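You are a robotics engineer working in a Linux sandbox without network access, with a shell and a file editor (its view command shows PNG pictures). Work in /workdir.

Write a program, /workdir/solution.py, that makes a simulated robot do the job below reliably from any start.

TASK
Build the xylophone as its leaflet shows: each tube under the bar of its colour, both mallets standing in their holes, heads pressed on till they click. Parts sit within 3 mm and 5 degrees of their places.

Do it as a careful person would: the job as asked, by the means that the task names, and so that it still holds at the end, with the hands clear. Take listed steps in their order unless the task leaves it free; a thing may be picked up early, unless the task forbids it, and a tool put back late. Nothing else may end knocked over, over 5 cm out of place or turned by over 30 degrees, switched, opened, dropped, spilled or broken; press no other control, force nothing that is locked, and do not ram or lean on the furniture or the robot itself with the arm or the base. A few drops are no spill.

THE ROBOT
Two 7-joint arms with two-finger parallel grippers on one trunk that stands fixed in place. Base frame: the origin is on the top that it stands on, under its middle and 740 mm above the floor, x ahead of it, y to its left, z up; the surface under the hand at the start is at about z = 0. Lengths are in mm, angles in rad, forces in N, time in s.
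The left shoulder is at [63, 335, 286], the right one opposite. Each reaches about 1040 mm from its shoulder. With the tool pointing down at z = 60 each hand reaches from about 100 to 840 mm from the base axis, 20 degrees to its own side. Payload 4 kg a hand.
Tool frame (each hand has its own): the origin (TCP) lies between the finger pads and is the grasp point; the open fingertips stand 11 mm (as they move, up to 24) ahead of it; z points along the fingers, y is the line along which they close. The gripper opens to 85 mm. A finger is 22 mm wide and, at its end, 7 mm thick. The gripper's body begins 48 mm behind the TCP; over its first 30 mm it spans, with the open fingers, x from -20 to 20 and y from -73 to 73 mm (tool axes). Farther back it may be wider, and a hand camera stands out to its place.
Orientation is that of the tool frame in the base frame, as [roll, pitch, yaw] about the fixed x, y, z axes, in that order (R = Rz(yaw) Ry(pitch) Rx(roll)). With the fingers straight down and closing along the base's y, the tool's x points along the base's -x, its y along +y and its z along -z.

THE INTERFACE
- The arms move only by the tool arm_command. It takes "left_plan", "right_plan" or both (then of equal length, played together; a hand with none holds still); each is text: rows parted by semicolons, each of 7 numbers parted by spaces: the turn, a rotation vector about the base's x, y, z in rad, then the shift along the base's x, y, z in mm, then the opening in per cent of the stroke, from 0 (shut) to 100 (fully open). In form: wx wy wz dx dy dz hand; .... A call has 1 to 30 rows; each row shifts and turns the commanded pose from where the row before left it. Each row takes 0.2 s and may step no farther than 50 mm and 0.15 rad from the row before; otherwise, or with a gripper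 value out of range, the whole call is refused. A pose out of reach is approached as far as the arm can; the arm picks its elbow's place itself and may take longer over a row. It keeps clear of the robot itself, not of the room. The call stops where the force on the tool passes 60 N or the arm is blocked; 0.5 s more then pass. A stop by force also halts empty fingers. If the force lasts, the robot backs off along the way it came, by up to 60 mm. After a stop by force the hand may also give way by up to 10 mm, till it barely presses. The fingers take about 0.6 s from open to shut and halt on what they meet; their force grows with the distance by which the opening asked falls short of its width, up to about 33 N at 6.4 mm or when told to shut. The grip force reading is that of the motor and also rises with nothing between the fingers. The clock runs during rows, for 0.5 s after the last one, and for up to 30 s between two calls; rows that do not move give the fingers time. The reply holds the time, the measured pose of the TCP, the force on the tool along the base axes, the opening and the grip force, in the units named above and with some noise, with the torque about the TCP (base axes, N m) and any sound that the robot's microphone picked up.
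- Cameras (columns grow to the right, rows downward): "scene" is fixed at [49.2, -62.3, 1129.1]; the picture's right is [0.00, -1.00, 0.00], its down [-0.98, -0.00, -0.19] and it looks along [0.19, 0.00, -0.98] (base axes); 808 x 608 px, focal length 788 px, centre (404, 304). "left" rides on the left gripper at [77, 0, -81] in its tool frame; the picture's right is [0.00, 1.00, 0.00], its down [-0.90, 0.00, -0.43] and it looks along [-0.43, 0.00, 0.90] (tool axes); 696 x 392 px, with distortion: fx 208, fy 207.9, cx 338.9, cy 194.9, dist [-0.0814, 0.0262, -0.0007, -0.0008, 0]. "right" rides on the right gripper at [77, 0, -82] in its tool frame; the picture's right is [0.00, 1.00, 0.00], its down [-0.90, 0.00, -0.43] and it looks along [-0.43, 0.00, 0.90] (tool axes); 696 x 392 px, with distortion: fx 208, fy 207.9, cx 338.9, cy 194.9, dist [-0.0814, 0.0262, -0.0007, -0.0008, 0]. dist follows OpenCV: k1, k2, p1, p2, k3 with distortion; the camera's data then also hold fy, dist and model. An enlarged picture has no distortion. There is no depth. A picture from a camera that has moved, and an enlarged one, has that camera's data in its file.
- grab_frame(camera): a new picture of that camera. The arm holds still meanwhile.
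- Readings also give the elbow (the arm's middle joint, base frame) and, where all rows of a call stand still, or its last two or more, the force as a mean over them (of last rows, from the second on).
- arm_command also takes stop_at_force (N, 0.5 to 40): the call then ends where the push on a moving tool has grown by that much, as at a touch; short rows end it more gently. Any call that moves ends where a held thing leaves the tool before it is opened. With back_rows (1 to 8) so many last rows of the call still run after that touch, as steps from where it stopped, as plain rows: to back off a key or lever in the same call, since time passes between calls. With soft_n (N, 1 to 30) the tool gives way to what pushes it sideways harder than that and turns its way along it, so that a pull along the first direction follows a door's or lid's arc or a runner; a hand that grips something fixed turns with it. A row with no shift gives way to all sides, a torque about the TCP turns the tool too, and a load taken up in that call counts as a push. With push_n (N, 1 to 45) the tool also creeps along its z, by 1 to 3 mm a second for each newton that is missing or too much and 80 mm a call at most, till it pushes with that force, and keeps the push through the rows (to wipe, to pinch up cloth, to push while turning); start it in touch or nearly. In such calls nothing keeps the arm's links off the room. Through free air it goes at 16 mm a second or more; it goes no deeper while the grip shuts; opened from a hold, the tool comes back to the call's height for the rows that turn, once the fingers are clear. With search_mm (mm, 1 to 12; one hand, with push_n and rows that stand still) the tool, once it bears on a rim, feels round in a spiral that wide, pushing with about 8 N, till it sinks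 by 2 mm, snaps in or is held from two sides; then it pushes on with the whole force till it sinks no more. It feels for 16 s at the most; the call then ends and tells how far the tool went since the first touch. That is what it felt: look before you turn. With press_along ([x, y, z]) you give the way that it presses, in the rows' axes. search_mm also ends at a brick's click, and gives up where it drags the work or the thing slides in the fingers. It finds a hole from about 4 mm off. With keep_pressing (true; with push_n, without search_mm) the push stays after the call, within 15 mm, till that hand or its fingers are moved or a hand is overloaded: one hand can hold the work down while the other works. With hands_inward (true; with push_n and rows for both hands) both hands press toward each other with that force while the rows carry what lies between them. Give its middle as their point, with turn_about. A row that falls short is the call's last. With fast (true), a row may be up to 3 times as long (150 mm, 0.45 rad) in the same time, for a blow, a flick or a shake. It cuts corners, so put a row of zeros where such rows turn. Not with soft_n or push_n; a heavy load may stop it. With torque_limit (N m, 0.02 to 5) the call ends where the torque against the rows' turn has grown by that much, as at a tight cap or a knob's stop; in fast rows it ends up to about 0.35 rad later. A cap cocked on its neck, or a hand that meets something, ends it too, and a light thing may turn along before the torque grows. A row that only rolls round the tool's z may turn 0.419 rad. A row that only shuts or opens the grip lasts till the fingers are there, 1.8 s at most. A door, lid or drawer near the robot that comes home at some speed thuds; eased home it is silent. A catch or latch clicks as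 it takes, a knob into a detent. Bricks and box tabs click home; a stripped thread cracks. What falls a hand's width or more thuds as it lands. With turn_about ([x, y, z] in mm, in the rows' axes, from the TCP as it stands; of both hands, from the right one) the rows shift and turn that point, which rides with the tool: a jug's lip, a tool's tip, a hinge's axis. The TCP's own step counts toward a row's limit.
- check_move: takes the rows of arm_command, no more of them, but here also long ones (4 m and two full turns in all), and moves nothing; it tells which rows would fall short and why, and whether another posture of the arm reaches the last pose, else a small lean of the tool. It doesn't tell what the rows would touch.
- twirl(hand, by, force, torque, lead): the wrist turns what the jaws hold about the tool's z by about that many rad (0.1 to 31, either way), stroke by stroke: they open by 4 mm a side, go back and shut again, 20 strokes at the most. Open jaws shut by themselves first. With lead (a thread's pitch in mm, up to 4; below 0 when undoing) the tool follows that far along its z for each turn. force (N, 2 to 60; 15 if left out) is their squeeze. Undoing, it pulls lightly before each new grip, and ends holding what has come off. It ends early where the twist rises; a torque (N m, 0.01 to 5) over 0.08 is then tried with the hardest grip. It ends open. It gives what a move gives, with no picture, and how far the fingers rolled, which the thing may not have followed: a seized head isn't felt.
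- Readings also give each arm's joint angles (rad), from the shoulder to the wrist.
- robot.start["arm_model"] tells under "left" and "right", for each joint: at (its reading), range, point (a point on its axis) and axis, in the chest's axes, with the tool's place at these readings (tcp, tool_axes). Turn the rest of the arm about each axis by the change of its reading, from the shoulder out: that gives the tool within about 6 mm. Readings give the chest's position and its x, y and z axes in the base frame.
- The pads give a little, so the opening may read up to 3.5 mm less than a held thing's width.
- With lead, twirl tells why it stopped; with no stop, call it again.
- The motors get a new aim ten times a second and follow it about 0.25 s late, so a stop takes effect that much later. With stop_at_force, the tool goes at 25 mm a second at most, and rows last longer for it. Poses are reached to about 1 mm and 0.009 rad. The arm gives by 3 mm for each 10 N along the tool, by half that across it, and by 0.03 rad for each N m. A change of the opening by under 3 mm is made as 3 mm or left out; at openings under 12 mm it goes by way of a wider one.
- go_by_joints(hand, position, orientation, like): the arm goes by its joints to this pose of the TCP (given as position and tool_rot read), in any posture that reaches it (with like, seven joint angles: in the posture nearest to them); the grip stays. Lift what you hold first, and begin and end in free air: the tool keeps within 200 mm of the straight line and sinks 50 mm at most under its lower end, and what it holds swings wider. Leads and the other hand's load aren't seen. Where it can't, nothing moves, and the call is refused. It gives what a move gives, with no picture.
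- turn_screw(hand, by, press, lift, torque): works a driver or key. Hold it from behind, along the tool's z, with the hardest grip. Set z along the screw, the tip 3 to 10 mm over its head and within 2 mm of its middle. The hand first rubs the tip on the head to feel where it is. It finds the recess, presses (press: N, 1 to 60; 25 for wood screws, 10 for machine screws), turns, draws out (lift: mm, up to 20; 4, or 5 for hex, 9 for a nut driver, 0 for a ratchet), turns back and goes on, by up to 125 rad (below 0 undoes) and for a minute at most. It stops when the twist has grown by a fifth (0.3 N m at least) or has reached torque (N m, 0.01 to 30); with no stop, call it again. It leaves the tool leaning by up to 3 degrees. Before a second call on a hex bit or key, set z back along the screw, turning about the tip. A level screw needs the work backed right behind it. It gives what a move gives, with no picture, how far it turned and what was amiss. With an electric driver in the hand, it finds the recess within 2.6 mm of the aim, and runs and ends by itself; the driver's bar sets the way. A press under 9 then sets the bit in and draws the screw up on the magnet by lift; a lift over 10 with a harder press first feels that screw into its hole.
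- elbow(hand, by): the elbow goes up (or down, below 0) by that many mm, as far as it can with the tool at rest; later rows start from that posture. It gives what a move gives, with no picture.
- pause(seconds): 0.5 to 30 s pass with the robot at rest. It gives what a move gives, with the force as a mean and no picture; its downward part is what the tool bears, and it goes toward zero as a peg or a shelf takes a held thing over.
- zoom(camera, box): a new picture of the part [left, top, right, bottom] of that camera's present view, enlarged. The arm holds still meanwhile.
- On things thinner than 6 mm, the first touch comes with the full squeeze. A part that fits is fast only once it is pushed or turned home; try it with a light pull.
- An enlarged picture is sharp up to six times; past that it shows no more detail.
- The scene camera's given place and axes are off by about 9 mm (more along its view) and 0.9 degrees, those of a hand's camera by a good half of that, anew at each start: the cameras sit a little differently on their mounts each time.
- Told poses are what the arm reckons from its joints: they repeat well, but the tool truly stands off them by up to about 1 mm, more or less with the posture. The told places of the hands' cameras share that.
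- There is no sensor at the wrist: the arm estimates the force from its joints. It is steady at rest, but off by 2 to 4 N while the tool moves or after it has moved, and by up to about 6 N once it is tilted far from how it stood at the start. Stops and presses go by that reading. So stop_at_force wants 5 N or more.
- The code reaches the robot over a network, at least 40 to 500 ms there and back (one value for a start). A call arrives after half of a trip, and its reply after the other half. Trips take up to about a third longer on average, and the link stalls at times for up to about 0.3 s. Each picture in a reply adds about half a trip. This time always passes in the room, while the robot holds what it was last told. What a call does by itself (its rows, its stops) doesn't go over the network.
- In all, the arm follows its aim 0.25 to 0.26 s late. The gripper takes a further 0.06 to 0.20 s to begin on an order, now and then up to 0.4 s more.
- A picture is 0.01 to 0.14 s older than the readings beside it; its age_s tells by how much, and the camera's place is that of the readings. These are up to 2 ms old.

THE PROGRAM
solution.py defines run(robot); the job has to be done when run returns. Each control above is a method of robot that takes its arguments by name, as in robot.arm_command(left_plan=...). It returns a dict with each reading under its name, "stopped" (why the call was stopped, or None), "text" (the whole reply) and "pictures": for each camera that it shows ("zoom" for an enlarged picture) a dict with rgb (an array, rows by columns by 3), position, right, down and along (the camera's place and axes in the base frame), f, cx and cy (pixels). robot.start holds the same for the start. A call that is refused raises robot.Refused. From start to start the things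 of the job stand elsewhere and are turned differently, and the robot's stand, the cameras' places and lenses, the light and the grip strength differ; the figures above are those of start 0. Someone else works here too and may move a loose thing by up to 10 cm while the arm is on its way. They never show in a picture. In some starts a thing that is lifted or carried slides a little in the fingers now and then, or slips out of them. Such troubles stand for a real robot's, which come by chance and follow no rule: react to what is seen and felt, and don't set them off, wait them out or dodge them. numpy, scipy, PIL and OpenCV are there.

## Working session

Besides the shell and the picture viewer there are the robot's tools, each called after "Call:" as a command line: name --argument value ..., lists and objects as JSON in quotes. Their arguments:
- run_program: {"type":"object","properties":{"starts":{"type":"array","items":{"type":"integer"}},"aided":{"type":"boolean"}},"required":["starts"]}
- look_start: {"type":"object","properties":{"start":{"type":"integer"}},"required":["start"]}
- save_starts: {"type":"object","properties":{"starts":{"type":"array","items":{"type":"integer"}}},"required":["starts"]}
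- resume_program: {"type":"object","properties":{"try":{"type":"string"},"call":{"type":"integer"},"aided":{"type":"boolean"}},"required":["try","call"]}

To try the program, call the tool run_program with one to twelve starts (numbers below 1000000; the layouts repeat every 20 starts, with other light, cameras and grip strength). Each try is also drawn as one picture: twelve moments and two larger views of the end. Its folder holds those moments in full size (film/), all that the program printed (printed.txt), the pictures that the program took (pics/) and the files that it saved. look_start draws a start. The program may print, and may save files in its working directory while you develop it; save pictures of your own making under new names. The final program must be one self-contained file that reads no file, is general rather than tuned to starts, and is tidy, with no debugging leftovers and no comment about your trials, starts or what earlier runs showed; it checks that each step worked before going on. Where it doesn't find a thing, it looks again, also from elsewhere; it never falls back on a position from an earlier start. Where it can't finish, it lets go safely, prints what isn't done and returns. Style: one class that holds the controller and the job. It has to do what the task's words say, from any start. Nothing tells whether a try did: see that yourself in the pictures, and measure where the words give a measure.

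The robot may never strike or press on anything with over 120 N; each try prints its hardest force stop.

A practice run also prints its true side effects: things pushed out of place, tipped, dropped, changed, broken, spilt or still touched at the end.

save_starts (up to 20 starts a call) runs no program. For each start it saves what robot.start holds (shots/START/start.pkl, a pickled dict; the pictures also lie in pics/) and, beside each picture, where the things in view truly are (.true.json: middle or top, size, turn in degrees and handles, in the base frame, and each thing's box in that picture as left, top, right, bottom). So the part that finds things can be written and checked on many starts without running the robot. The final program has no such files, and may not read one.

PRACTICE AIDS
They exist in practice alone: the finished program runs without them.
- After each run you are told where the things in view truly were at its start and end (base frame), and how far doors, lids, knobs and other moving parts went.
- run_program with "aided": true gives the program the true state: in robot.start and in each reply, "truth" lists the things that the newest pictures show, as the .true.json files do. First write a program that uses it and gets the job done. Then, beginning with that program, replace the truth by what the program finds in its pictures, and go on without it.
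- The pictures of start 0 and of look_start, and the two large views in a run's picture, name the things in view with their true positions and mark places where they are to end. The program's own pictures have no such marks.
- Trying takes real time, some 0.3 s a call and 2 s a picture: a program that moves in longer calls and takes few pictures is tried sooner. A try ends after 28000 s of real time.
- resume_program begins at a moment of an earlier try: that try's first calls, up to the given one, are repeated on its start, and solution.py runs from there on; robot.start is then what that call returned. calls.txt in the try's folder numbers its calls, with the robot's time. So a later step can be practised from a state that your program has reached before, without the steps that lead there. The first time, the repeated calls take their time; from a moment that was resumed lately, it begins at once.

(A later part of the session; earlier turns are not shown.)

```bash
cd /workdir && sed -n 1,480p src/f_job.py
```

```text
# ---------------------------------------------------------------- the job

SURE = 0.72          # agreement from which a thing counts as seen
OVERVIEW = 120.0     # height over a grip from which its surroundings are looked at
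GUARD = 8.0          # force at which a careful move ends
AWKWARD = 5.0        # cost of a plan from which a change of grip is considered
SPREAD = 50.0        # opening of the fingers that drag a bar
SETBACKS = 10        # how often the work on one part may go wrong
ELSEWHERE = (-70, 110, 0)
WORKPLACE = (400, 560)  # how far from the frame, in x and y, the job's own things may be
STRAY = 150.0        # how far from where it was seen a part may turn up unnoticed
ELBOW_HEIGHT = 420.0  # below this an elbow is raised
LEAN = 2.2           # how far a mallet's head may stand off its place
GIVE = 0.3           # how far the arm gives for each newton
PRESSES = (12, 17, 22, 27)
PECKS = ((0, 0), (0, 0), (0, 1.5), (0, -1.5), (2, 0), (-2, 0), (4, 0), (-4, 0))


class XylophoneBuilder:
    """Drives the two arms, keeps what is known of the table, and builds the xylophone."""

    def __init__(self, robot):
        self.robot, self.state = robot, dict(robot.start)
        self.arms = {hand: read_arm(robot.start, hand) for hand in HANDS}
        self.lenses = {hand: read_lens(robot.start["pictures"][hand], self.tool(hand))
                       for hand in HANDS}
        self.aims = {hand: self.tool(hand) for hand in HANDS}
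        self.openings = dict.fromkeys(HANDS, STROKE)
        self.hand = HANDS[0]
        self.steps = kit()
        self.parts = [part for step in self.steps for part in step]
        self.frame = self.leaflet = self.rest = self.held = self.part = self.trying = None
        self.frame_moved = self.clicked = self.reviewed = False
        self.stick_places = []

    # ------------------------------------------------------------ moving

    def reading(self, name):
        return np.array(self.state[f"{self.hand}_{name}"])

    def tool(self, hand=None):
        hand = hand or self.hand
        turn = Rotation.from_euler("xyz", self.state[f"{hand}_tool_rot"]).as_rotvec()
        return pose(self.state[f"{hand}_position"], turn)

    def play(self, poses, stride=46.0, **options):
        """Lead the working hand through poses; False if something stopped it."""
        rows = plan_rows([self.aims[self.hand], *poses], self.openings[self.hand], stride)
        for first in range(0, len(rows), 30):
            plan = {f"{self.hand}_plan": "; ".join(rows[first:first + 30])}
            self.state.update(self.robot.arm_command(**plan, **options))
            self.aims[self.hand] = self.tool()
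            self.clicked |= "heard: snap" in self.state["text"]
            self.check_hold()
            if self.state["stopped"]:
                return False
        lag = difference(poses[-1], self.tool())
        if "push_n" not in options:
            self.aims[self.hand] = nudged(poses[-1], lag * (0.3 if np.linalg.norm(lag[3:]) < 6 else 1))
        return np.linalg.norm(lag[3:]) < (2.5 if options else 6) and np.linalg.norm(lag[:3]) < 0.05

    def check_hold(self):
        if self.held and not -4 < self.reading("finger_gap") - self.held.width < 5:
            part, self.held = self.held.part, None
            part.pose, part.last_seen = None, self.reading("position") * (1, 1, 0)
            raise RuntimeError(f"the {part.name} slipped out")

    def reach(self, *poses, stride=46.0):
        """Go through poses in free air; False if the arm falls short of the last."""
        for way in (poses, poses[-1:]):
            if self.play([*way, poses[-1]], stride):
                return True
            if self.state["stopped"]:
                raise RuntimeError(f"the {self.hand} hand was stopped")
        return False

    def move(self, *poses, stride=46.0):
        if not self.reach(*poses, stride=stride):
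            raise RuntimeError(f"the {self.hand} hand did not get there")

    def feel(self, *poses, stride=5.0, force=GUARD):
        """Go slowly through poses; False if the hand touched something on the way."""
        return self.play(poses, stride, stop_at_force=force)

    def settle(self, target, tolerance=0.7):
        """Go to a nearby pose and correct until the held part's feet, or the TCP, are in place."""
        feet = apply(inverse(self.held.pose), self.held.part.model.feet) if self.held else [(0, 0, 0)]
        for _ in range(4):
            self.move(target, stride=20)
            if np.linalg.norm(apply(target - self.tool(), feet)[:, :2], axis=1).max() < tolerance:
                return

    def set_opening(self, gap):
        self.openings[self.hand] = gap
        self.play([self.aims[self.hand]])

    def go_by_joints(self, target):
        angles = posture(self.arms[self.hand], target)
        self.state.update(self.robot.go_by_joints(
            hand=self.hand, position=target[:3, 3].tolist(),
            orientation=Rotation.from_matrix(target[:3, :3]).as_euler("xyz").tolist(),
            like=None if angles is None else angles.tolist()))
        self.aims[self.hand] = target
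        self.check_hold()

    def raise_elbow(self):
        lack = ELBOW_HEIGHT - self.reading("elbow")[2]
        if lack > 0:
            self.state.update(self.robot.elbow(hand=self.hand, by=float(lack + 120)))
            self.check_hold()

    def follow(self, way):
        """Go along a way, in short legs if the hand is slanted, as the elbow then tends to sink."""
        leg = 3 if max(tool[2, 2] for tool in way) > -0.8 else len(way)
        for first in range(0, len(way), leg):
            self.raise_elbow()
            if not self.reach(*way[first:first + leg]):
                return False
        return True

    def travel(self, target):
        """Go to a far pose, over everything that stands on the way."""
        arm = self.arms[self.hand]
        angles = posture(arm, target)
        if angles is None:
            raise RuntimeError(f"out of the {self.hand} hand's reach")
        wrist_turn = (self.reading("joint angles")[6] - angles[6]) * arm.axes[0, 2]
        way = sweep(arm.points[1], self.tool(), target, wrist_turn)
        body = hand_points(round(max(float(self.reading("finger_gap")), self.openings[self.hand])))
        if self.held:
            solids = placed_solids(self.held.part.model, inverse(self.held.pose))
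            body = np.vstack([body, skin(solids, 12)])
        heights = np.maximum(self.heights(MARGINS[-1], wall=False), self.unknown_heights())
        way = [pose((min(0, self.wall() - apply(tool, body)[:, 0].max()), 0, 0)) @ tool for tool in way]
        lifts = [max(0, 25 - headroom(heights, apply(tool, body))) for tool in way]
        way = [raised(tool, lift) for tool, lift in zip(way, maximum_filter1d(lifts, 3))]
        plan = "; ".join(plan_rows([self.tool(), *way, target], STROKE, stride=1e3, turn=3))
        verdict = self.robot.check_move(**{f"{self.hand}_plan": plan})
        if f"{self.hand} hand would fall short" in verdict or not self.follow([*way, target]):
            top = max(tool[2, 3] for tool in way) + 60
            self.reach(raised(self.tool(), top - self.tool()[2, 3]))
            self.go_by_joints(raised(target, top - target[2, 3]))
            self.move(target)
        self.raise_elbow()

    def parking(self):
        side = np.sign(self.arms[self.hand].points[1, 1])
        return downward((150, side * 650, 400), side * 1.3)

    def use(self, hand):
        """Make a hand the working one, with the other out of its way."""
        if hand != self.hand:
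            self.travel(self.parking())
            self.hand = hand

    # ------------------------------------------------------------ what stands where

    def wall(self):
        if self.leaflet is None:
            return 1000.0
        return apply(self.leaflet, LEAFLET.solids[0].points)[:, 0].max() + 10

    def heights(self, margin=0, without=None, loose=True, wall=True):
        """The height map of all that is known, but for one part and the one in the hand."""
        solids = [lathe((40, 0), (40, 345), count=12)]
        solids += [lathe((56, 0), (56, 345), count=16) + arm.points[0] * (1, 1, 0)
                   for arm in self.arms.values()]
        if wall:
            solids.append(block((self.wall(), 1050), (-1200, 1000), (0, 1000)))
        if self.leaflet is not None:
            solids += [apply(self.leaflet, step) for step in LEAFLET_STEPS]
        for model, placed in ((FRAME, self.frame), (REST, self.rest)):
            if placed is not None and (loose or model is FRAME):
                solids += placed_solids(model, placed)
        for part in self.parts:
            carried = self.held and part is self.held.part
            if part.pose is not None and part is not without and not carried and (loose or part.seated):
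                solids += placed_solids(part.model, part.pose)
        return height_map(solids, margin)

    def maps(self, part):
        """The height maps on which the grips on a part are checked, from tight to roomy."""
        return [self.heights(margin, without=part) - (0 if margin else 1) for margin in MARGINS]

    def unknown_heights(self):
        """How high things may stand that are not on the map, as those of the neighbouring places."""
        if self.frame is None:
            return 90.0
        sides = [apply(pose(self.frame[:3, 3]), block((60, 700), (side * WORKPLACE[1] - side * 40, side * 1200),
                                                      (0, 270))) for side in (-1, 1)]
        return np.maximum(height_map(sides), 90)

    def seat(self, part):
        return self.frame @ part.seat

    def shift_frame(self, frame):
        for part in self.parts:
            if part.seated:
                part.pose = frame @ inverse(self.frame) @ part.pose
        self.frame = frame

    # ------------------------------------------------------------ looking

    def photo(self, points):
        """An enlarged picture of the working hand's camera that shows these points."""
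        lens = self.lenses[self.hand]
        self.state.update(self.robot.zoom(camera=self.hand, box=zoom_box(lens, self.tool(), points)))
        return make_view(self.state["pictures"]["zoom"], lens, self.tool(), float(self.reading("finger_gap")))

    def survey(self, shift=(0, 0, 0)):
        """Pictures of the whole table, from both hands."""
        views = []
        for hand in sorted(HANDS, key=lambda hand: hand != self.hand):
            self.use(hand)
            self.set_opening(STROKE)
            outer, inner = (380, 60) if hand == "left" else (-620, -280)
            for x, y, pitch in ((330, outer, -12), (400, outer, 15), (400, inner, 15), (330, inner, -12)):
                self.travel(downward(np.add((x, y, 390), shift), 0, pitch * DEG))
                views.append(self.photo(apply(self.tool(), block((-140, 260), (-380, 380), (400,)))))
        return views

    def assembly(self, frame):
        """The model and the height map of the frame as far as it is built, were it at a pose."""
        seated = [part for part in self.parts if part.seated]
        solids = [placed_solids(part.model, frame @ part.seat) for part in seated]
        return (frame_under([part for part in seated if part.model.kind == "bar"]),
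                height_map(chain(placed_solids(FRAME, frame), *solids)))

    def sight_frame(self, view):
        """The pose at which a picture shows the frame best, wherever that is, with its agreement."""
        found, tried = [(0.0, None)], []
        for frame in frame_guesses(view):
            if not any(alike(frame, other, 12, 0.14) for other in tried):
                tried.append(frame)
                model, heights = self.assembly(raised(frame, -12))
                for reach in (10, 4):
                    frame = fit([view], model, frame, (0.03, 0.03, 0.1, 15, 15, 10), reach, heights)
                score, share = agreement(view, model, frame, heights)
                found.append((score * (share > 0.25), frame))
        return max(found, key=lambda item: item[0])

    def place_frame(self, views, guess):
        """Take up the level pose near a guess at which the frame fits all the pictures."""
        guess = levelled(guess)
        model, heights = self.assembly(guess)
        self.shift_frame(fit(views, model, guess, (1e-4, 1e-4, 0.03, 12, 12, 0.1), 12, heights))

    def find_frame(self, views):
        """Find the frame by its rings; False if no picture shows it."""
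        score, frame = max(map(self.sight_frame, views), key=lambda item: item[0])
        if score > 0.6:
            self.place_frame(views, frame)
        return score > 0.6

    def find_leaflet(self, views):
        heights = height_map(placed_solids(FRAME, self.frame))
        foot = pose(self.frame[:3, 3])
        views = [view for view in views if contour(view, LEAFLET, foot @ pose((140, 0, 0))).share > 0.15]
        found = [fit(views, LEAFLET, foot @ pose((x, y, 0)), (1e-4, 1e-4, 0.1, 50, 50, 0.1), 40, heights)
                 for x in (110, 150, 190) for y in (-60, 0, 60)]
        self.leaflet = max(found, key=lambda leaflet: sum(
            np.prod(agreement(view, LEAFLET, leaflet, heights)) for view in views))

    def find_parts(self, views):
        """Take up the places of all the loose parts that the pictures show, and list those."""
        heights = self.heights(loose=False, wall=False)
        waiting = [part for part in self.parts if not part.seated
                   and (part.pose is None or at_rest(part.model, part.pose))]
        models = {id(part.model): part.model for part in waiting}.values()
        found = [(score, share, model, placed) for model in models for view in views
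                 for score, share, placed in sightings(view, model, heights)
                 if share > (0.85 if model.kind == "stick" else 0.55) and self.within_bounds(placed)]
        seen = []
        for score, _, model, placed in sorted(found, key=lambda item: -item[0] * min(item[1], 0.9)):
            def distance(part):
                if part.pose is None:
                    return STRAY
                return np.linalg.norm((middle_of(part.model, part.pose) - middle_of(model, placed))[:2])

            twins = [part for part in self.parts if part.model is model]
            part = min((twin for twin in twins if twin in waiting), key=distance, default=None)
            taken = seen + [twin for twin in twins if twin not in waiting]
            if not part or distance(part) > STRAY or any(distance(other) < 20 for other in taken):
                continue
            if score > (SURE if part.pose is None else SURE - 0.1 if distance(part) < 12 else SURE + 0.1):
                part.pose, part.last_seen = placed, middle_of(model, placed)
                waiting.remove(part)
                seen.append(part)
        self.find_rest()
        return seen

    def within_bounds(self, placed):
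        return (np.abs(placed - self.frame)[:2, 3] < WORKPLACE).all()

    def find_fallen(self, part, views, spot):
        """Take up the pose of a lost part if the pictures show it fallen over or lying on something."""
        known = placed_solids(FRAME, self.frame)[1:] + placed_solids(LEAFLET, self.leaflet)
        for other in self.parts:
            if other.pose is not None and other is not part:
                known += placed_solids(other.model, other.pose)
        found = tumbles(views, part.model, spot, known, self.heights(without=part, wall=False))
        if found:
            part.pose = on_table(part.model, max(found, key=lambda item: item[0])[1])

    def find_rest(self):
        """The rest lies under the two sticks as long as they lie side by side."""
        sticks = [part.pose for part in self.steps[2]
                  if part.pose is not None and at_rest(part.model, part.pose)]
        if len(sticks) == 2 and sticks[0][:3, 2] @ sticks[1][:3, 2] > 0.99:
            first, second = (apply(stick, (0, 0, STICK_LENGTH / 2)) for stick in sticks)
            x, y, _ = sticks[0][:3, 2] + sticks[1][:3, 2]
            if abs(np.linalg.norm(first - second) - 48) < 6:
                self.rest = pose((first + second) / 2 * (1, 1, 0), np.arctan2(y, x) * UP)

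    def lookouts(self, hand, point, distance, yaws, slant):
        """For each yaw that allows it, a tool pose from which the camera looks down at a point."""
        arm, lens = self.arms[hand], self.lenses[hand]
        maps = [np.maximum(self.heights(25), self.unknown_heights())]
        x, y, _ = point - arm.points[1]
        for yaw in np.arctan2(y, x) + np.array(yaws):
            options = []
            for lean, side in [(0, 0), *product((0.35, 0.7), np.arange(0, 360, 45) * DEG)]:
                tool = pose(point, lean * np.array([np.cos(side), np.sin(side), 0])) @ downward((0, 0, 0), yaw)
                tool = tool @ pose(-lens.mount[:3, 3] - distance * unit(np.array([-slant, 0, 1])))
                options.append(Record(tool=tool, cost=lean + crowding(maps, tool, [STROKE])))
            best = cheapest(arm, options, 0)
            if best:
                yield best.tool

    def calibrate(self):
        """Find how the working hand's camera sits on its mount, from three views of the frame."""
        lens, views, frames = self.lenses[self.hand], [], []
        top = apply(self.frame, block((-75, 75), (-145, 145), (PLATE_TOP,)))
        for tool in list(self.lookouts(self.hand, top.mean(axis=0), 260, (-1.3, 0.1, 1.5), 0.15)):
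            self.travel(tool)
            view = self.photo(top)
            score, frame = self.sight_frame(view)
            if score > SURE:
                views.append(view)
                frames.append(frame)
        if len(views) > 1:
            correction, error = mount_correction(views, frames)
            lens.mount, lens.sure = lens.mount @ correction, error < 1.5
            for view in views:
                view.camera = view.tool @ lens.mount
            self.place_frame(views, frames[0])

    def past_load(self, view):
        """The view without what the part in the hand hides."""
        if not self.held:
            return view
        return masked(view, placed_solids(self.held.part.model, view.tool @ inverse(self.held.pose)))

    def follow_frame(self, view):
        """The frame's pose in a picture, or None; the more of it shows, the more its known pose follows."""
        view, heights = self.past_load(view), self.heights(wall=False)
        for spread in (0.4, 1.5):
            frame = fit([view], FRAME, self.frame, (1e-4, 1e-4, 0.001, spread, spread, 0.3), 4, heights)
            score, share = agreement(view, FRAME, frame, heights)
            if score > 0.5:
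                self.shift_frame(levelled(nudged(self.frame, share * difference(self.frame, frame))))
                return frame
        return None if share > 0.1 and score < 0.35 else self.frame

    def look_around(self):
        """The first look: the frame, the leaflet, the cameras' mounts and the parts."""
        views = self.survey()
        for lens in self.lenses.values():
            lens.cast = colour_cast([view for view in views if view.lens is lens])
        if not self.find_frame(views) and not self.find_frame(self.survey(ELSEWHERE)):
            raise RuntimeError("the frame is not in sight")
        self.find_leaflet(views)
        for hand in sorted(HANDS, key=lambda hand: hand != self.hand):
            self.use(hand)
            self.calibrate()
        for view in views:
            view.camera = view.tool @ view.lens.mount
        self.find_leaflet(views)
        self.stick_places = [part.pose for part in self.find_parts(views) if part.model.kind == "stick"]

    def searches(self, point):
        """A point, and then one spot after another round the frame, with pictures from several sides."""
        spots = [self.frame[:3, 3] + (x, y, 0) for x in (-190, 130) for y in (-400, -135, 135, 400)]
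        if point is not None:
            spots = [point] + sorted(spots, key=lambda spot: np.linalg.norm(spot - point))
        for spot in spots:
            hands = [self.hand] + [hand for hand in HANDS if hand != self.hand and not self.held]
            tools = {hand: list(self.lookouts(hand, spot, 330, (0, 2, -2), 0.36)) for hand in hands}
            self.use(max(hands, key=lambda hand: len(tools[hand])))
            views = []
            for tool in tools[self.hand]:
                if self.attempt(self.travel, tool):
                    views.append(self.past_load(self.photo(circle(200, spot))))
            if views:
                yield spot, views

    def look_for_frame(self):
        if not any(self.find_frame(views) for _, views in self.searches(self.frame[:3, 3] + PLATE_TOP * UP)):
            raise RuntimeError("the frame is not in sight")
        self.frame_moved = False

    def look_for(self, part):
        self.set_opening(STROKE)
        for spot, views in self.searches(part.last_seen):
            if any(self.sits(part, [view]) for view in views) or self.sits(part, views):
                return
            self.find_parts(views)
            heights = self.heights(without=part, wall=False)
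            if part.pose is None or support(views, part.model, part.pose, heights)[0] < SURE:
                self.find_fallen(part, views, spot)
            if part.pose is not None:
                return
        raise RuntimeError(f"the {part.name} is not in sight")

    def sits(self, part, views):
        """Whether pictures show a part in its seat; it then counts as seated."""
        seat, heights = self.seat(part), self.heights(without=part, wall=False)
        standing = part.base or part
        placed = fit(views, part.model, seat, (0.02, 0.02, 0.005, 0.4, 0.4, 4), 8 if part.base else 4,
                     heights, pose(apply(self.seat(standing), (0, 0, standing.depth / 2))))
        score, share = support(views, part.model, placed, heights)
        if score > (0.4 if part.base else 0.55) and share > 0.2:
            part.seated = abs(placed[2, 3] - seat[2, 3]) < 3.5
            if part.seated or len(views) > 1:
                part.pose = seat if part.seated and not part.base else placed
        return part.seated

    def review(self):
        """Look over the bars and the heads; one that is not seen in its seat counts as lost."""
        _, views = next(self.searches(self.frame[:3, 3] + PIN_TOP * UP))
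        for part in self.steps[1] + self.steps[3]:
            known, part.seated = part.pose, False
            if not any(self.sits(part, [view]) for view in views):
                part.pose, part.last_seen = None, middle_of(part.model, known)
        self.reviewed = not self.due()

    # ------------------------------------------------------------ planning

    def due(self):
        """The parts of the leaflet's first unfinished step that are not yet seated."""
        waiting = ([part for part in step if not part.seated] for step in self.steps)
        return next(filter(None, waiting), [])

    def spare_places(self, part):
        """Poses in which a part can be set down clear of the others, the nearest first."""
        model, near = part.model, middle_of(part.model, part.pose)
        spots = [self.frame[:3, 3] + (x, side * y, 0)
                 for x in (-130, -30, 70) for y in range(230, 480, 60) for side in (-1, 1)]
        if model.kind == "stick":
            places = self.stick_places
        elif model.kind == "bar":
            places = [pose(spot, yaw * DEG * UP) for spot in spots for yaw in range(0, 360, 45)]
        else:
            places = map(pose, spots)
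        heights = self.heights(20, without=part)
        body = skin([piece.points for piece in model.solids], 8)
        floor = 21 if model.kind == "stick" else 0
        free = [placed for placed in places if height_under(heights, apply(placed, body)).max() <= floor]
        return sorted(free, key=lambda placed: np.linalg.norm(placed[:3, 3] - near))

    def goals_aside(self, part):
        """Where a part may be let go: flat, or tipped if it is a bar whose dot is not up."""
        places = self.spare_places(part)
        if part.model.kind != "bar" or part.pose[2, 2] > 0.6:
            return places
        return [placed @ tip for placed in places[:32] for tip in tipped(part.model)]

    def ways_to_take(self, part, placed, grip, maps):
        options = []
        roll = 0.14 if at_rest(part.model, placed) else 0.72
        for spin in spins(part.model):
            tool = placed @ spin @ grip.pose
            if tool[2, 2] < -0.45 and abs(tool[2, 1]) < roll:
                room, gap = min((crowding(maps, tool, [grip.width + extra, grip.width]) + price, grip.width + extra)
                                for extra, price in ((20, 0), (12, 0.3), (7, 0.9)))
                eye = apply(raised(tool, 30), self.lenses[self.hand].mount[:3, 3])
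                hidden = not in_sight(maps[0], apply(tool, [(0, 0, finger_tip(grip.width) - 12)]), eye)[0]
                options.append(Record(tool=tool, width=grip.width, gap=gap, room=room, cost=room + 2.0 * hidden
```

```bash
cd /workdir && sed -n 481,950p src/f_job.py
```

```text
                                      + 3 * max(abs(tool[2, 1]) - 0.14, 0) + mistrust(part, tool)))
        return options

    def ways_to_leave(self, part, grip, maps, goals):
        options, width = [], grip.width
        for goal, spin in product(goals, spins(part.model)[::1 if len(goals) == 1 else 3]):
            tool = goal @ spin @ grip.pose
            if tool[2, 2] < 0.05 and abs(tool[2, 1]) < 0.75:
                drops = part.model.drops if alike(goal, self.seat(part), 1) else (0,)
                cost, drop = min((crowding(maps, raised(tool, drop), [width + 6, width]) + 0.12 * drop, drop)
                                 for drop in drops)
                if part.model.kind == "bar":
                    cost += 6 * (1 - goal[2, 2])
                options.append(Record(tool=tool, goal=goal, spin=spin, drop=drop, cost=cost + mistrust(part, tool)))
        return options

    def plan_for(self, part, placed, goals, limit=np.inf):
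        """The cheapest hand and grip that take a part from a pose and bring it to a goal, or None."""
        maps = self.maps(part)
        best = None
        for grip in grips(part.model):
            if grip.cost >= limit:
                break
            takes = self.ways_to_take(part, placed, grip, maps)
            if all(np.isinf(option.cost) for option in takes):
                continue
            leaves = self.ways_to_leave(part, grip, maps, goals)
            for hand in HANDS:
                take = self.lenses[hand].sure and cheapest(self.arms[hand], takes, OVERVIEW)
                leave = take and cheapest(self.arms[hand], leaves, part.depth + 60)
                if leave:
                    cost = (grip.cost + take.cost + leave.cost + (hand != self.hand)
                            + sum(failure.hand == hand for failure in part.failures))
                    if cost < limit:
                        best, limit = Record(hand=hand, take=take, leave=leave, cost=cost), cost
        return best

    def plan(self, part):
        """How to seat a part, or to set it aside if it is not due or gives a better grip then."""
        due, seat = part in self.due(), self.seat(part)
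        direct = self.plan_for(part, part.pose, [seat]) if due else None
        if direct and direct.cost < AWKWARD or np.isinf(self.ease(part)):
            return direct
        goals = [goal for goal in self.goals_aside(part) if not alike(goal, part.pose, 25, 1)]
        if due and goals and at_rest(part.model, goals[0]):
            limit = direct.cost - 1.5 if direct else np.inf
            goals = [goal for goal in goals[:24] if self.plan_for(part, goal, [seat], limit)]
        return goals and self.plan_for(part, part.pose, goals) or direct

    def plan_drag(self, part):
        """How to draw a bar that lies on the table to where the fingers have room, or None."""
        top = np.vstack(placed_solids(part.model, part.pose))[:, 2].max()
        if part.model.kind != "bar" or top > part.model.width + 3 or self.ease(part) < AWKWARD:
            return None
        seated = [other for other in self.parts if other.seated]
        heights = self.supposing(seated, None, lambda: self.heights(without=part))
        middle = middle_of(part.model, part.pose)
        body = middle + 0.85 * (skin(placed_solids(part.model, part.pose), 4) - middle) / (0.87, 1, 1)
        yaw, maps, plans = np.arctan2(part.pose[1, 0], part.pose[0, 0]), self.maps(part), []
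        presses = [downward((*middle[:2], top), yaw + side * 90 * DEG, pitch * DEG)
                   @ pose((np.sign(pitch) * PAD_HALF_WIDTH, 0, -finger_tip(SPREAD)))
                   for side in (-1, 1) for pitch in (0, -15, 15, -30, 30)]
        for heading, length in product(yaw + np.arange(0, 360, 45) * DEG, (25, 50, 90, 140)):
            shift = length * np.array([np.cos(heading), np.sin(heading), 0])
            if any(height_under(heights, body + share * shift).max() > 0 for share in np.linspace(0.1, 1, 10)):
                continue
            cost = length / 40 + self.supposing([part], pose(shift) @ part.pose, lambda: self.ease(part))
            options = [Record(tool=tool, shift=shift, cost=cost + 4 * (1 + tool[2, 2]) + mistrust(part, tool) + max(
                crowding(maps, pose(share * shift + 2 * UP) @ tool, [SPREAD]) for share in (0, 0.5, 1)))
                for tool in presses]
            for hand in HANDS:
                best = self.lenses[hand].sure and cheapest(self.arms[hand], options, OVERVIEW)
                if best and posture(self.arms[hand], pose(shift) @ best.tool) is not None:
                    plans.append(Record(hand=hand, part=part, **vars(best)))
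        return min(plans, key=lambda plan: plan.cost, default=None)

    def neighbours(self, point, reach):
        """The loose parts round a point, the nearest first."""
        def distance(part):
            return np.linalg.norm((middle_of(part.model, part.pose) - point)[:2])

        loose = [part for part in self.parts if part.pose is not None and not part.seated]
        return sorted((part for part in loose if distance(part) < reach), key=distance)

    def supposing(self, parts, placed, question):
        """The answer to a question if these parts were at a pose, or gone."""
        poses = [part.pose for part in parts]
        for part in parts:
            part.pose = placed
        answer = question()
        for part, before in zip(parts, poses):
            part.pose = before
        return answer

    def trapped_by(self, part):
        """A loose part that would be hard to take from under this one, once it is seated."""
        seat = self.seat(part)
        for other in self.neighbours(seat[:3, 3], 220) if part.model.kind == "bar" else ():
            if other is not part:
                later = self.supposing([part], seat, lambda: self.ease(other))
                if later > 2.5 and later > self.ease(other) + 1 and self.plan(other):
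                    return other
        return None

    def blocked_by(self, part):
        """The nearest loose part that can be taken, if this one has a roomy grip without its neighbours."""
        near = self.neighbours(middle_of(part.model, part.pose), 170)[1:]
        if not self.supposing(near, None, lambda: self.roomy(part)):
            return None
        return next(filter(self.roomy, near), None)

    def roomy(self, part):
        plan = self.plan(part)
        return bool(plan) and plan.cost < CROWDING_COSTS[1]

    def ease(self, part):
        """The cost of the best grip on a part, wherever it is to go."""
        maps = self.maps(part)
        best = np.inf
        for grip in grips(part.model):
            if grip.cost < best:
                takes = self.ways_to_take(part, part.pose, grip, maps)
                for arm in self.arms.values():
                    take = takes and cheapest(arm, takes, OVERVIEW)
                    best = min(best, grip.cost + take.cost) if take else best
        return best

    def choose(self, waiting):
        """The part to handle next: one that is due or in the way; None if none can be taken."""
        waiting = sorted(waiting, key=lambda part: (at_rest(part.model, part.pose), part.setbacks))
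        for part in filter(self.roomy, waiting):
            return self.trapped_by(part) or part
        for part in chain(filter(None, map(self.blocked_by, waiting)), filter(self.plan, waiting)):
            return part
        return None

    # ------------------------------------------------------------ taking

    def confirm(self, part, view=None):
        """Measure a resting part's place anew."""
        view = view or self.photo(np.vstack(placed_solids(part.model, part.pose)))
        heights = self.heights(without=part, loose=False, wall=False)
        tilt = 1e-4 if at_rest(part.model, part.pose) else 0.01
        lift = 0.1 if at_rest(part.model, part.pose) and part.model.kind == "bar" else 1
        placed = fit([view], part.model, part.pose, (tilt, tilt, 0.03, 3, 3, lift), 4, heights,
                     pose(middle_of(part.model, part.pose)))
        score, share = agreement(view, part.model, placed, heights)
        if score > (0.55 if at_rest(part.model, part.pose) else 0.35):
            part.pose, part.last_seen = on_table(part.model, placed), middle_of(part.model, placed)
        elif share > 0.1:
            part.pose = None
            raise RuntimeError(f"the {part.name} is not where it was")

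    def hover(self, part):
        """Go over a part and look at it and its surroundings, until the plan for it holds."""
        for crowded in (0, 1.5, 1.5, 1.5):
            plan = self.plan(part)
            if not plan:
                break
            self.use(plan.hand)
            self.trying = Record(hand=self.hand, tool=plan.take.tool)
            self.openings[self.hand] = STROKE
            self.travel(raised(plan.take.tool, OVERVIEW))
            view = self.photo(circle(120, middle_of(part.model, part.pose)))
            grip = inverse(part.pose) @ plan.take.tool
            if part not in self.find_parts([view]):
                self.confirm(part, view)
            maps = self.maps(part)
            for tool in (part.pose @ spin @ grip for spin in spins(part.model)):
                if alike(tool, plan.take.tool, 20, 0.13) and crowding(
                        maps, tool, [plan.take.gap, plan.take.width]) <= max(plan.take.room, crowded):
                    plan.take.tool = tool
                    return plan
        raise RuntimeError(f"there is no grip on the {part.name}")

    def take(self, part):
        """Pick a part up, with looks at it from close by and just before the fingers shut."""
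        plan = self.hover(part)
        grip = inverse(part.pose) @ plan.take.tool
        self.openings[self.hand] = plan.take.gap
        self.move(raised(plan.take.tool, OVERVIEW), raised(plan.take.tool, 30), stride=30)
        try:
            self.confirm(part)
            tool = part.pose @ grip
            if not self.feel(raised(tool, 20), tool):
                raise RuntimeError(f"the fingers touched something beside the {part.name}")
            self.confirm(part)
            self.set_opening(0)
            self.held = Record(part=part, width=plan.take.width,
                               pose=centred(part.model, inverse(part.pose) @ self.tool()))
            self.check_hold()
        except RuntimeError:
            self.let_go(plan.take.gap)
            raise
        self.move(raised(self.tool(), 40), stride=15)
        return plan

    def let_go(self, gap):
        """Open the fingers and draw the hand up."""
        self.held = None
        self.set_opening(gap)
        self.move(raised(self.tool(), 25), stride=10)
        self.move(raised(self.tool(), 70), stride=30)

    def measure_grip(self, view):
        """Find how the part sits between the fingers, in case it has slid."""
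        model = self.held.part.model
        axes = view.tool @ pose((0, 0, finger_tip(self.held.width) - 6))
        guess = view.tool @ inverse(self.held.pose)
        found = [(fit([view], model, guess, (0.01, 1e-4, 0.01, 0.02, 0.7, 0.02), 2, axes=axes), 0.0)]
        if model.kind == "head":
            slides, spread = [(shift, 0) for shift in (0, 3, -3)], (0.01, 0.01, 0.01, 2, 0.7, 2)
        else:
            slides = [(0, tilt) for tilt in (0, 0.12, -0.12, 0.25, -0.25)]
            spread = (0.01, 0.06, 0.01, 2, 0.7, 2)
        for shift, tilt in slides:
            slid = axes @ pose((shift, 0, 0), (0, tilt, 0)) @ inverse(axes) @ guess
            doubt = 0.4 * abs(tilt) + 0.02 * abs(shift) + (0.08 if model.kind in ("tube", "head") else -0.02)
            found.append((fit([view], model, slid, spread, 4 if shift else 8, axes=axes), doubt))
        scores = [agreement(view, model, placed)[0] - doubt for placed, doubt in found]
        if max(scores) < 0.33:
            raise RuntimeError(f"the {self.held.part.name} is not seen between the fingers")
        self.held.pose = inverse(found[np.argmax(scores)][0]) @ view.tool

    # ------------------------------------------------------------ seating

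    def carry(self, part, goals, height):
        """Bring the held part over the best of its goals."""
        ways = self.ways_to_leave(part, self.held, self.maps(part), goals)
        leave = cheapest(self.arms[self.hand], ways, height)
        if not leave:
            raise RuntimeError(f"there is no room to set the {part.name} down")
        self.trying = Record(hand=self.hand, tool=leave.tool)
        self.travel(raised(leave.tool, height))
        return leave

    def aim(self, part, spin, wary):
        """Look at the held part and its seat: the tool's poses at the seat's mouth and in the seat."""
        placed = self.tool() @ inverse(self.held.pose)
        body = circle(15, 40 * UP) if part.model.kind == "stick" else part.model.solids[0].points
        view = self.photo(np.vstack([apply(placed, body), circle(15, placed[:3, 3]),
                                     circle(35, self.seat(part)[:3, 3] + part.depth * UP)]))
        self.measure_grip(view)
        frame = self.follow_stick(part.base, view) if part.base else self.follow_frame(view)
        if frame is None and wary:
            self.frame_moved, self.trying = True, None
            raise RuntimeError("the frame is not where it was")
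        if frame is None and part.base:
            part.base.pose, part.base.seated = None, False
            raise RuntimeError(f"the {part.base.name} is not seen standing")
        frame = self.frame if frame is None else frame
        home = frame @ part.seat @ spin @ self.held.pose
        return pose(self.lean(part) + part.depth * UP) @ home, home

    def follow_stick(self, stick, view):
        """Bring a standing stick's pose up to date: the frame's pose, or None if it is not seen."""
        view, heights = self.past_load(view), self.heights(without=stick, wall=False)
        placed = fit([view], stick.model, stick.pose, (0.02, 0.02, 1e-4, 0.3, 0.3, 0.1), 4, heights,
                     pose(apply(self.seat(stick), (0, 0, HOLE_DEPTH / 2))))
        if agreement(view, stick.model, placed, heights)[0] < 0.4:
            return None
        stick.pose = placed
        return self.frame

    def lean(self, part):
        """How far the tip of the stick that is to bear a part leans out of the upright."""
        if not part.base:
            return np.zeros(3)
        return apply(part.base.pose - self.seat(part.base), (0, 0, STICK_LENGTH))

    def enter(self, part, mouth, drop):
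        """Lower the held part from over its seat's mouth; False if it does not go in."""
        def depth():
            return mouth[2, 3] - self.tool()[2, 3]

        self.settle(raised(mouth, 4))
        self.feel(raised(mouth, -7), stride=2)
        if depth() < part.model.entry or part.base:
            return depth() > part.model.entry
        way = part.depth - drop - 0.5
        self.feel(raised(self.aims[self.hand], depth() - way), force=1.5 * GUARD)
        if depth() < 0.6 * way or part.model.kind != "bar":
            return depth() > 0.6 * way
        grip = self.held.pose
        self.measure_grip(self.photo(placed_solids(part.model, self.tool() @ inverse(grip))[0]))
        return alike(grip, self.held.pose, 6, 0.05)

    def press(self, home):
        """Push down toward a pose, harder each time until it clicks; False if nothing is met."""
        self.clicked = False
        self.settle(raised(home, self.tool()[2, 3] - home[2, 3]))
        for force in PRESSES:
            unhindered = self.feel(raised(home, 2 - GIVE * force), stride=2, force=force)
            if self.clicked:
                return True
        return not unhindered

    def press_from_above(self, head, home):
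        """Press on a head with the shut fingertips, as the grip was too weak to make it click."""
        edge = PAD_HALF_WIDTH * np.round(np.clip(10 * home[2, 0], -1, 1))
        top = apply(self.seat(head), HEAD_HEIGHT * UP)
        tool = pose(top - apply(home, (-edge, 0, finger_tip(0)))) @ home
        self.set_opening(0)
        self.move(raised(tool, 50), raised(tool, 12), stride=20)
        self.press(raised(tool, -2))
        self.let_go(head.model.width + 12)

    def finish_mallet(self, head, home):
        """Let go of a head that is on its stick, see that it has clicked, and set the mallet straight."""
        self.held, head.pose, head.last_seen = None, None, self.seat(head)[:3, 3]
        gap = head.model.width + 12
        self.feel(raised(home, -1), stride=2)
        home = raised(home, self.tool()[2, 3] - home[2, 3] + 0.5)
        self.settle(home)
        self.let_go(gap)
        if not self.clicked:
            self.press_from_above(head, home)
        for _ in range(3):
            self.check_seat(head)
            lean = (head.pose - self.seat(head))[:3, 3] * (1, 1, 0)
            if np.linalg.norm(lean) < LEAN:
                return
            self.move(raised(pose(lean) @ home, 60))
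            self.feel(pose(lean) @ home, stride=10)
            self.set_opening(0)
            home = pose(-0.3 * lean) @ home
            self.settle(home)
            self.let_go(gap)

    def insert(self, part, wary=True):
        """Carry the held part to its seat, lower it in, let go and check that it sits."""
        for _ in range(2):
            grip = self.held.pose
            leave = self.carry(part, [self.seat(part)], part.depth + 55)
            mouth, home = self.aim(part, leave.spin, wary)
            if alike(grip, self.held.pose, 2.5, 0.04):
                break
        for along, aside in PECKS:
            self.move(raised(mouth, 30 if part.base else 18), stride=20)
            mouth, home = self.aim(part, leave.spin, wary)
            across = unit(mouth[:3, 1] * (1, 1, 0))
            offset = pose(along * np.cross(across, UP) + aside * across)
            if self.enter(part, offset @ mouth, leave.drop) and (not part.base or self.press(home)):
                break
            self.move(raised(self.tool(), mouth[2, 3] + 8 - self.tool()[2, 3]), stride=10)
        else:
            self.frame_moved = wary
            raise RuntimeError(f"the {part.name} does not go in")
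        if part.base:
            self.finish_mallet(part, home)
        else:
            self.let_go(part.model.width + 6)
            self.check_seat(part)

    def check_seat(self, part):
        """Look at a part that has just been let go in its seat."""
        part.pose, part.last_seen = self.seat(part), self.seat(part)[:3, 3]
        view = self.photo(np.vstack([circle(70, middle_of(part.model, part.pose)),
                                     *placed_solids(part.model, part.pose)]))
        self.follow_frame(view)
        part.pose, part.seated = None, False
        if not self.sits(part, [view]):
            raise RuntimeError(f"the {part.name} does not sit")

    def set_aside(self, part, places):
        """Set the held part down on the table."""
        leave = self.carry(part, places, 45)
        self.feel(raised(leave.tool, 20), raised(leave.tool, -3))
        part.pose = leave.goal if at_rest(part.model, leave.goal) else None
        part.last_seen = middle_of(part.model, leave.goal)
        self.let_go(self.held.width + 12)

    def make_room(self, waiting):
        """Draw a bar that is wedged in out into the open, under two fingertips."""
        near = [self.neighbours(middle_of(part.model, part.pose), 80) for part in waiting]
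        plan = next(filter(None, map(self.plan_drag, chain(waiting, *near))), None)
        if not plan:
            self.part.pose = None
            raise RuntimeError(f"there is no grip on the {self.part.name}")
        part = self.part = plan.part
        part.setbacks += 1
        self.use(plan.hand)
        self.trying, self.openings[self.hand] = plan, SPREAD
        self.travel(raised(plan.tool, OVERVIEW))
        self.move(raised(plan.tool, 30), stride=30)
        press = inverse(part.pose) @ plan.tool
        self.confirm(part)
        self.feel(raised(part.pose @ press, 10), raised(part.pose @ press, -6), stride=3)
        self.play([pose(plan.shift) @ self.tool()], stride=6, push_n=GUARD, press_along=[0, 0, -1])
        part.pose, part.last_seen = None, middle_of(part.model, part.pose) + plan.shift
        self.let_go(SPREAD)

    # ------------------------------------------------------------ the whole

    def unfold(self):
        """Bring both arms from their starting postures to the sides."""
        for self.hand in HANDS:
            x, y, _ = self.reading("position")
            self.move(pose((min(x, 420), y, 410) - self.reading("position")) @ self.tool())
        for self.hand in HANDS:
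            self.go_by_joints(self.parking())
        self.hand = HANDS[0]

    def advance(self, waiting):
        """Do the next thing that the job needs."""
        self.trying = None
        lost = [part for part in self.parts if part.pose is None
                and (part.setbacks < 2 or part in waiting)]
        if self.frame_moved:
            self.look_for_frame()
            if self.held:
                self.insert(self.held.part, wary=False)
        elif self.held:
            self.set_aside(self.held.part, self.goals_aside(self.held.part))
        elif lost:
            self.part = lost[0]
            self.look_for(self.part)
        elif not waiting:
            self.review()
        else:
            self.part = waiting[0]
            chosen = self.choose(waiting)
            if chosen:
                self.handle(chosen)
            else:
                self.make_room(waiting)

    def handle(self, part):
        """Take a part and seat it, or set it aside if that is the plan."""
        self.part = part
        goal = self.take(part).leave.goal
        if alike(goal, self.seat(part), 10):
            self.insert(part)
        else:
            part.setbacks += 1
            self.set_aside(part, [goal])

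    def put_down(self):
        """Lower what the hand still holds until it rests, and let go."""
        if self.held:
            self.feel(raised(self.tool(), -self.tool()[2, 3]))
            self.let_go(STROKE)

    def attempt(self, action, *arguments):
        """Do something; False, with a word on why, if it went wrong."""
        try:
            action(*arguments)
        except (RuntimeError, ValueError, cv2.error, self.robot.Refused) as trouble:
            print(f"Setback: {trouble}.")
            return False
        return True

    def build(self):
        ready = any(self.attempt(self.unfold) and self.attempt(self.look_around) for _ in range(2))
        while ready and not self.reviewed and all(part.setbacks < SETBACKS for part in self.parts):
            if not self.attempt(self.advance, self.due()):
                self.part.setbacks += 1
                if self.trying and self.part.pose is not None:
                    self.part.failures.append(self.trying)
        if self.held:
            self.attempt(self.set_aside, self.held.part, self.goals_aside(self.held.part))
        self.attempt(self.put_down)
        self.attempt(self.travel, self.parking())
        missing = [part.name for part in self.parts if not part.seated]
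        print(f"Not in place: {', '.join(missing)}." if missing else "The xylophone is built.")


def run(robot):
    XylophoneBuilder(robot).build()
```

```bash
cd /workdir && cat harness.py sm.sh lg.sh ed.py ends.py; ls runs | tail -20
```

```text
# ======== development harness
import pickle as _pk, time as _time, traceback as _tb, functools as _ft
np.set_printoptions(precision=3,suppress=True,linewidth=200)
_LOG=open('log.txt','w'); _VIEWS=[]; _SNAPS=[]; _FITS=[]; _J=[None]; _depth=[0]
def _log(*a): print('%6.1f'%_J[0].state['clock'],' '*_depth[0],*a,file=_LOG,flush=True)
def _fmt(a):
    if isinstance(a,Record) and hasattr(a,'model'): return a.name
    if isinstance(a,Record) and hasattr(a,'image'): return 'view%d'%a.index
    if isinstance(a,Record): return '{'+' '.join('%s=%s'%(k,_fmt(v)) for k,v in vars(a).items() if k!='spin')+'}'
    if isinstance(a,np.ndarray) and a.shape==(4,4):
        t,s=tilt_and_spin(a) if a[2,2]<-.05 else (a[:3,2],0); return '<%.1f %.1f %.1f|%d %d>'%(*a[:3,3],s/DEG,np.linalg.norm(t)/DEG)
    if isinstance(a,np.ndarray): return str(a) if a.size<10 else 'arr'
    if isinstance(a,(list,tuple)): return '['+','.join(map(_fmt,a[:14]))+']'
    if isinstance(a,float): return '%.2f'%a
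    return str(a)
def _trace(name):
    f=getattr(XylophoneBuilder,name,None)
    if f is None: return
    def g(self,*a,**k):
        _log('>',name,*map(_fmt,a));_depth[0]+=1
        if name in('choose','insert','look_for','set_aside'): _SNAPS.append(_pk.dumps({k:v for k,v in vars(self).items() if k not in('robot','state')}|{'clock':self.state['clock'],'state':{k:v for k,v in self.state.items() if k not in('pictures','truth')},'arg':a}))
        try: r=f(self,*a,**k)
        except Exception as e: _log('!!',name,repr(e)[:200]);raise
        finally: _depth[0]-=1
        if r is not None: _log('<',name,_fmt(r))
        return r
    setattr(XylophoneBuilder,name,g)
for _n in 'take insert choose travel go_by_joints calibrate sits find_parts find_frame survey enter set_aside press look_for look_for_frame let_go plan find_fallen make_room plan_drag review finish_mallet press_from_above'.split(): _trace(_n)
_make_view=make_view
def make_view(picture,lens,tool,gap):
    v=_make_view(picture,lens,tool,gap);v.index=len(_VIEWS)
    _VIEWS.append(dict(jpg=cv2.imencode('.jpg',picture['rgb'][...,::-1],[1,97])[1],pic={k:x for k,x in picture.items() if k!='rgb'},lens=lens,gap=gap,tool=tool,hand=_J[0].hand,clock=_J[0].state['clock']));return v
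_fit=fit
def fit(views,model,guess,spread,reach,heights=None,axes=None):
    r=_fit(views,model,guess,spread,reach,heights,axes)
    who=_tb.extract_stack(limit=2)[0].name
    if who not in('sightings','tumbles','sight_frame','find_leaflet','<listcomp>') and views:
        v=views[-1];e=contour(v,model,r,heights);_FITS.append((v.index,who,model.kind,getattr(model,'colour',''),guess,r,e.pixels))
        p=middle_of(model,r) if model.kind!='frame' else r[:3,3];d=difference(guess,r)
        _log('fit',who,model.kind,'view%d'%v.index,'at',r[:3,3].round(1),'d',d[:3].round(3),d[3:].round(1),'agree %.2f %.2f'%agreement(v,model,r,heights))
    return r
_mc=mount_correction
def mount_correction(*a):
    r=_mc(*a);_log('mount',difference(np.eye(4),r[0]),r[1]);return r
_DROP=[False];_RNG=[None];_INJ={}
#INJECT
_carry=XylophoneBuilder.carry
def _carry2(self,part,goals,height):
    k=part.model.kind
    if _INJ.get(k,(0,0))[0]>0 and part.setbacks==0 and _RNG[0].random()<_INJ[k][1]:
        _INJ[k]=(_INJ[k][0]-1,_INJ[k][1]);_DROP[0]=True
    if _INJ.get('frame',(0,0))[0]>0 and part.setbacks==0 and _RNG[0].random()<_INJ['frame'][1]:
        _INJ['frame']=(_INJ['frame'][0]-1,_INJ['frame'][1]);d=_RNG[0].uniform(-1,1,3)*(25,60,.15)
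        self.shift_frame(nudged(self.frame,np.array([0,0,d[2],-abs(d[0]),d[1],0])));_log('INJECT frame',d)
        if len(goals)==1: goals=[self.seat(part)]
    return _carry(self,part,goals,height)
XylophoneBuilder.carry=_carry2
_press=XylophoneBuilder.press
def _press2(self,home):
    global PRESSES
    keep=PRESSES
    if self.held and _INJ.get('weak',(0,0))[0]>0 and _RNG[0].random()<_INJ['weak'][1]:
        _INJ['weak']=(_INJ['weak'][0]-1,_INJ['weak'][1]);PRESSES=(8,);_log('INJECT weak')
    try: return _press(self,home)
    finally: PRESSES=keep
XylophoneBuilder.press=_press2
class _Robot:
    def __init__(s,r): s.r=r;s.start=r.start;s.Refused=r.Refused;s.n=0;s.truth={}
    def __getattr__(s,n):
        def call(**k):
            s.n+=1
            if n=='arm_command' and _DROP[0]:
                key=_J[0].hand+'_plan';rows=k[key].split('; ');_DROP[0]=False
                at=int(_RNG[0].integers(1,max(2,len(rows)-1)));rows=rows[:at+2]+['0 0 0 0 0 0 0']*5
                gap=(_J[0].held.part.model.width+8)/.85
                rows=[r if not at<=i<at+4 else r.rsplit(' ',1)[0]+' %.1f'%gap for i,r in enumerate(rows)][:30]
                k[key]='; '.join(rows);_log('INJECT drop',_J[0].held.part.name,'row',at)
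            r=getattr(s.r,n)(**k);h=_J[0].hand
            for t in r.get('truth') or []:
                if isinstance(t,dict) and 'centre' in t and True:
                    key=(t['name'],tuple(t['centre']),t.get('tilt'))
                    if key not in s.truth and s.n>30 and n=='zoom': _log('   TRUE',t['name'],t['centre'],t.get('yaw'),t.get('tilt'))
                    if n=='zoom': s.truth[key]=1
            if h+'_position' in r and n!='zoom':
                x=[l for l in r['text'].split('\n') if l and not l.startswith(('left','right','chest','clock'))]
                _log('#%d'%s.n,n[:3],h[0],len(k.get(h+'_plan','').split(';')),{a:b for a,b in k.items() if not a.endswith('plan') and n=='arm_command'} or '',r[h+'_position'],'F',r[h+'_wrist_force'],'gap',r[h+'_finger_gap'],'E%d'%r[h+'_elbow'][2],'q',*['%.1f'%a for a in r[h+'_joint angles']],' | '.join(x).replace("the force on the tool changed by as much as was asked; the commanded pose now lies on the row's line, as far along as the tool got",'')[:300])
            if 'heard' in r.get('text','') and not s.truth.get('k'): s.truth['k']=1;_log('keys',{k:v for k,v in r.items() if not k.startswith(('left','right','truth','text','chest'))})
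            if n=='check_move' and 'every row' not in r['text']: _log('check',r['text'][:400].replace('\n',' | '))
            return r
        return call
def _judge(robot):
    T=robot.grab_frame(camera='scene').get('truth')
    if not T: return
    _pk.dump((robot.start.get('truth'),T),open('truth.pkl','wb'))
def run(robot):
    _RNG[0]=np.random.default_rng(int(robot.start['pictures']['scene']['rgb'].astype(int).sum()))
    t0=_time.time();j=XylophoneBuilder(_Robot(robot));_J[0]=j
    try: j.build()
    except Exception: _tb.print_exc(file=_LOG);print('CRASH',_tb.format_exc()[-300:])
    try: _judge(robot)
    except Exception: _tb.print_exc(file=_LOG)
    _log('end',_time.time()-t0,_time.process_time(),len(_VIEWS))
    _pk.dump((_VIEWS,_FITS),open('views.pkl','wb'));_pk.dump(_SNAPS,open('snaps.pkl','wb'))
#!/bin/bash
# sm.sh batch : summary
for d in runs/$1_start*; do echo "== $d $(tail -1 $d/log.txt | cut -c1-60)"; grep -h "!!" $d/log.txt | awk '{t=$1; $1="";$2="";$3=""; if($0!=p) print "  ",t,$0; p=$0}' | cut -c1-150 | head -${2:-12}
awk '/> insert/{printf "%s%s:",substr($4,1,1),substr($5,1,1)} /> enter/{split($8,a,"|"); z=a[1]; f=1} f&&/stop_at_force/{s=$0; sub(/.*0} \[/,"",s); split(s,b,"[],[]"); if($0~/stopped/) printf "%.1f! ", b[3]-z; else printf ". "; f=0} /> press/{p=1} p&&/heard: snap/{s=$0; sub(/.*force.: /,"",s); sub(/}.*/,"",s); printf "snap%s ",s; p=0} END{print ""}' $d/log.txt; done
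#!/bin/bash
# lg.sh run_dir pattern lines
awk -v p="$2" '$0~p{f=1} f' runs/*$1/log.txt | grep -v "> feel\|< feel\|> settle\|> find_parts\|> plan\|> take\|> install\|!! install\|!! take" | sed 's/  */ /g; s/, / /g' | cut -c1-${4:-200} | head -${3:-50}
def sub(f,a,b):
    s=open(f).read();assert a in s,(f,a);open(f,'w').write(s.replace(a,b,1))
def between(f,a,b,new):
    s=open(f).read();i=s.index(a);j=s.index(b,i) if b else len(s);open(f,'w').write(s[:i]+new+s[j:])
G,M,C,H,S,P,J=['src/'+n+'.py' for n in 'a_geometry b_models c_vision d_map d_search e_paths f_job'.split()]
import sys,pickle,glob,cv2,numpy as np
from mont import mont
import lib
sys.modules['solution']=lib
ims=[]
for d in sorted(glob.glob('runs/%s_start*'%sys.argv[1])):
    ps=sorted(glob.glob(d+'/pics/*zoom*.png'))
    if not ps: continue
    im=cv2.imread(ps[-2]);im=cv2.resize(im,(520,293));cv2.putText(im,d[-8:],(5,20),0,.7,(0,0,255),2);ims.append(im)
mont(ims,3,'v/a.jpg')
020_start234
020_start235
020_start236
020_start237
020_start238
020_start239
021_start232
022_start240
022_start241
022_start242
022_start243
022_start244
022_start245
022_start246
022_start247
022_start248
022_start249
023_start240
023_start241
023_start249
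```

```bash
cd /workdir && ./sm.sh 023; for d in runs/023_*; do echo $d; grep -c leant $d/log.txt; grep -o " E[0-9-]* " $d/log.txt | tr -d 'E ' | sort -n | head -3 | tr '\n' ' '; grep -c " elb " $d/log.txt; grep " elb " $d/log.txt | cut -c1-250 | head -8; cat $d/printed.txt; ls $d; done
```

```text
== runs/023_start240  664.2  end 736.4634900093079 93.479927484 112
   297.3    RuntimeError('the blue bar slipped out')
bt:. gt:. yt:. ot:. rt:. bb:bb:. gb:. yb:. ob:. rb:. fs:. ss:. fh:. snap17 sh:. snap17 
== runs/023_start241  844.0  end 942.8501608371735 159.476204242 133
   276.3    RuntimeError('the blue bar slipped out')
bt:. gt:. yt:. ot:. rt:. bb:gb:. yb:. ob:. rb:. bb:. fs:. ss:. fh:. snap22 sh:. snap22 
== runs/023_start249  701.8  end 771.8678216934204 91.742398742 118
   301.5    RuntimeError('the blue bar slipped out')
   622.9    RuntimeError('the second head is not where it was')
bt:. gt:. yt:. ot:. rt:. bb:bb:. gb:. yb:. ob:. rb:. fs:. ss:. fh:. snap17 sh:. snap17 
runs/023_start240
0
478 478 485 0
Setback: the blue bar slipped out.
The xylophone is built.
calls.txt
film
film.png
log.txt
pics
printed.txt
snaps.pkl
solution.py
truth.pkl
views.pkl
runs/023_start241
0
296 390 423 2
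 567.0    #352 elb l 1  [448.5, 186.1, 87.1] F [0.3, -0.9, 0.6] gap 28.2 E468 q -0.6 1.1 -0.2 1.9 -1.0 1.2 2.9 
 650.9    #402 elb r 1  [457.8, -356.5, 152.5] F [1.4, 0.1, 1.9] gap 85.1 E533 q -0.4 0.9 -0.3 1.2 -0.1 1.7 2.7 
Setback: the blue bar slipped out.
Setback: the blue bar slipped out.
The xylophone is built.
calls.txt
film
film.png
log.txt
pics
printed.txt
snaps.pkl
solution.py
truth.pkl
views.pkl
runs/023_start249
0
434 435 452 0
Setback: the blue bar slipped out.
Setback: the second head is not where it was.
The xylophone is built.
calls.txt
film
film.png
log.txt
pics
printed.txt
snaps.pkl
solution.py
truth.pkl
views.pkl
```

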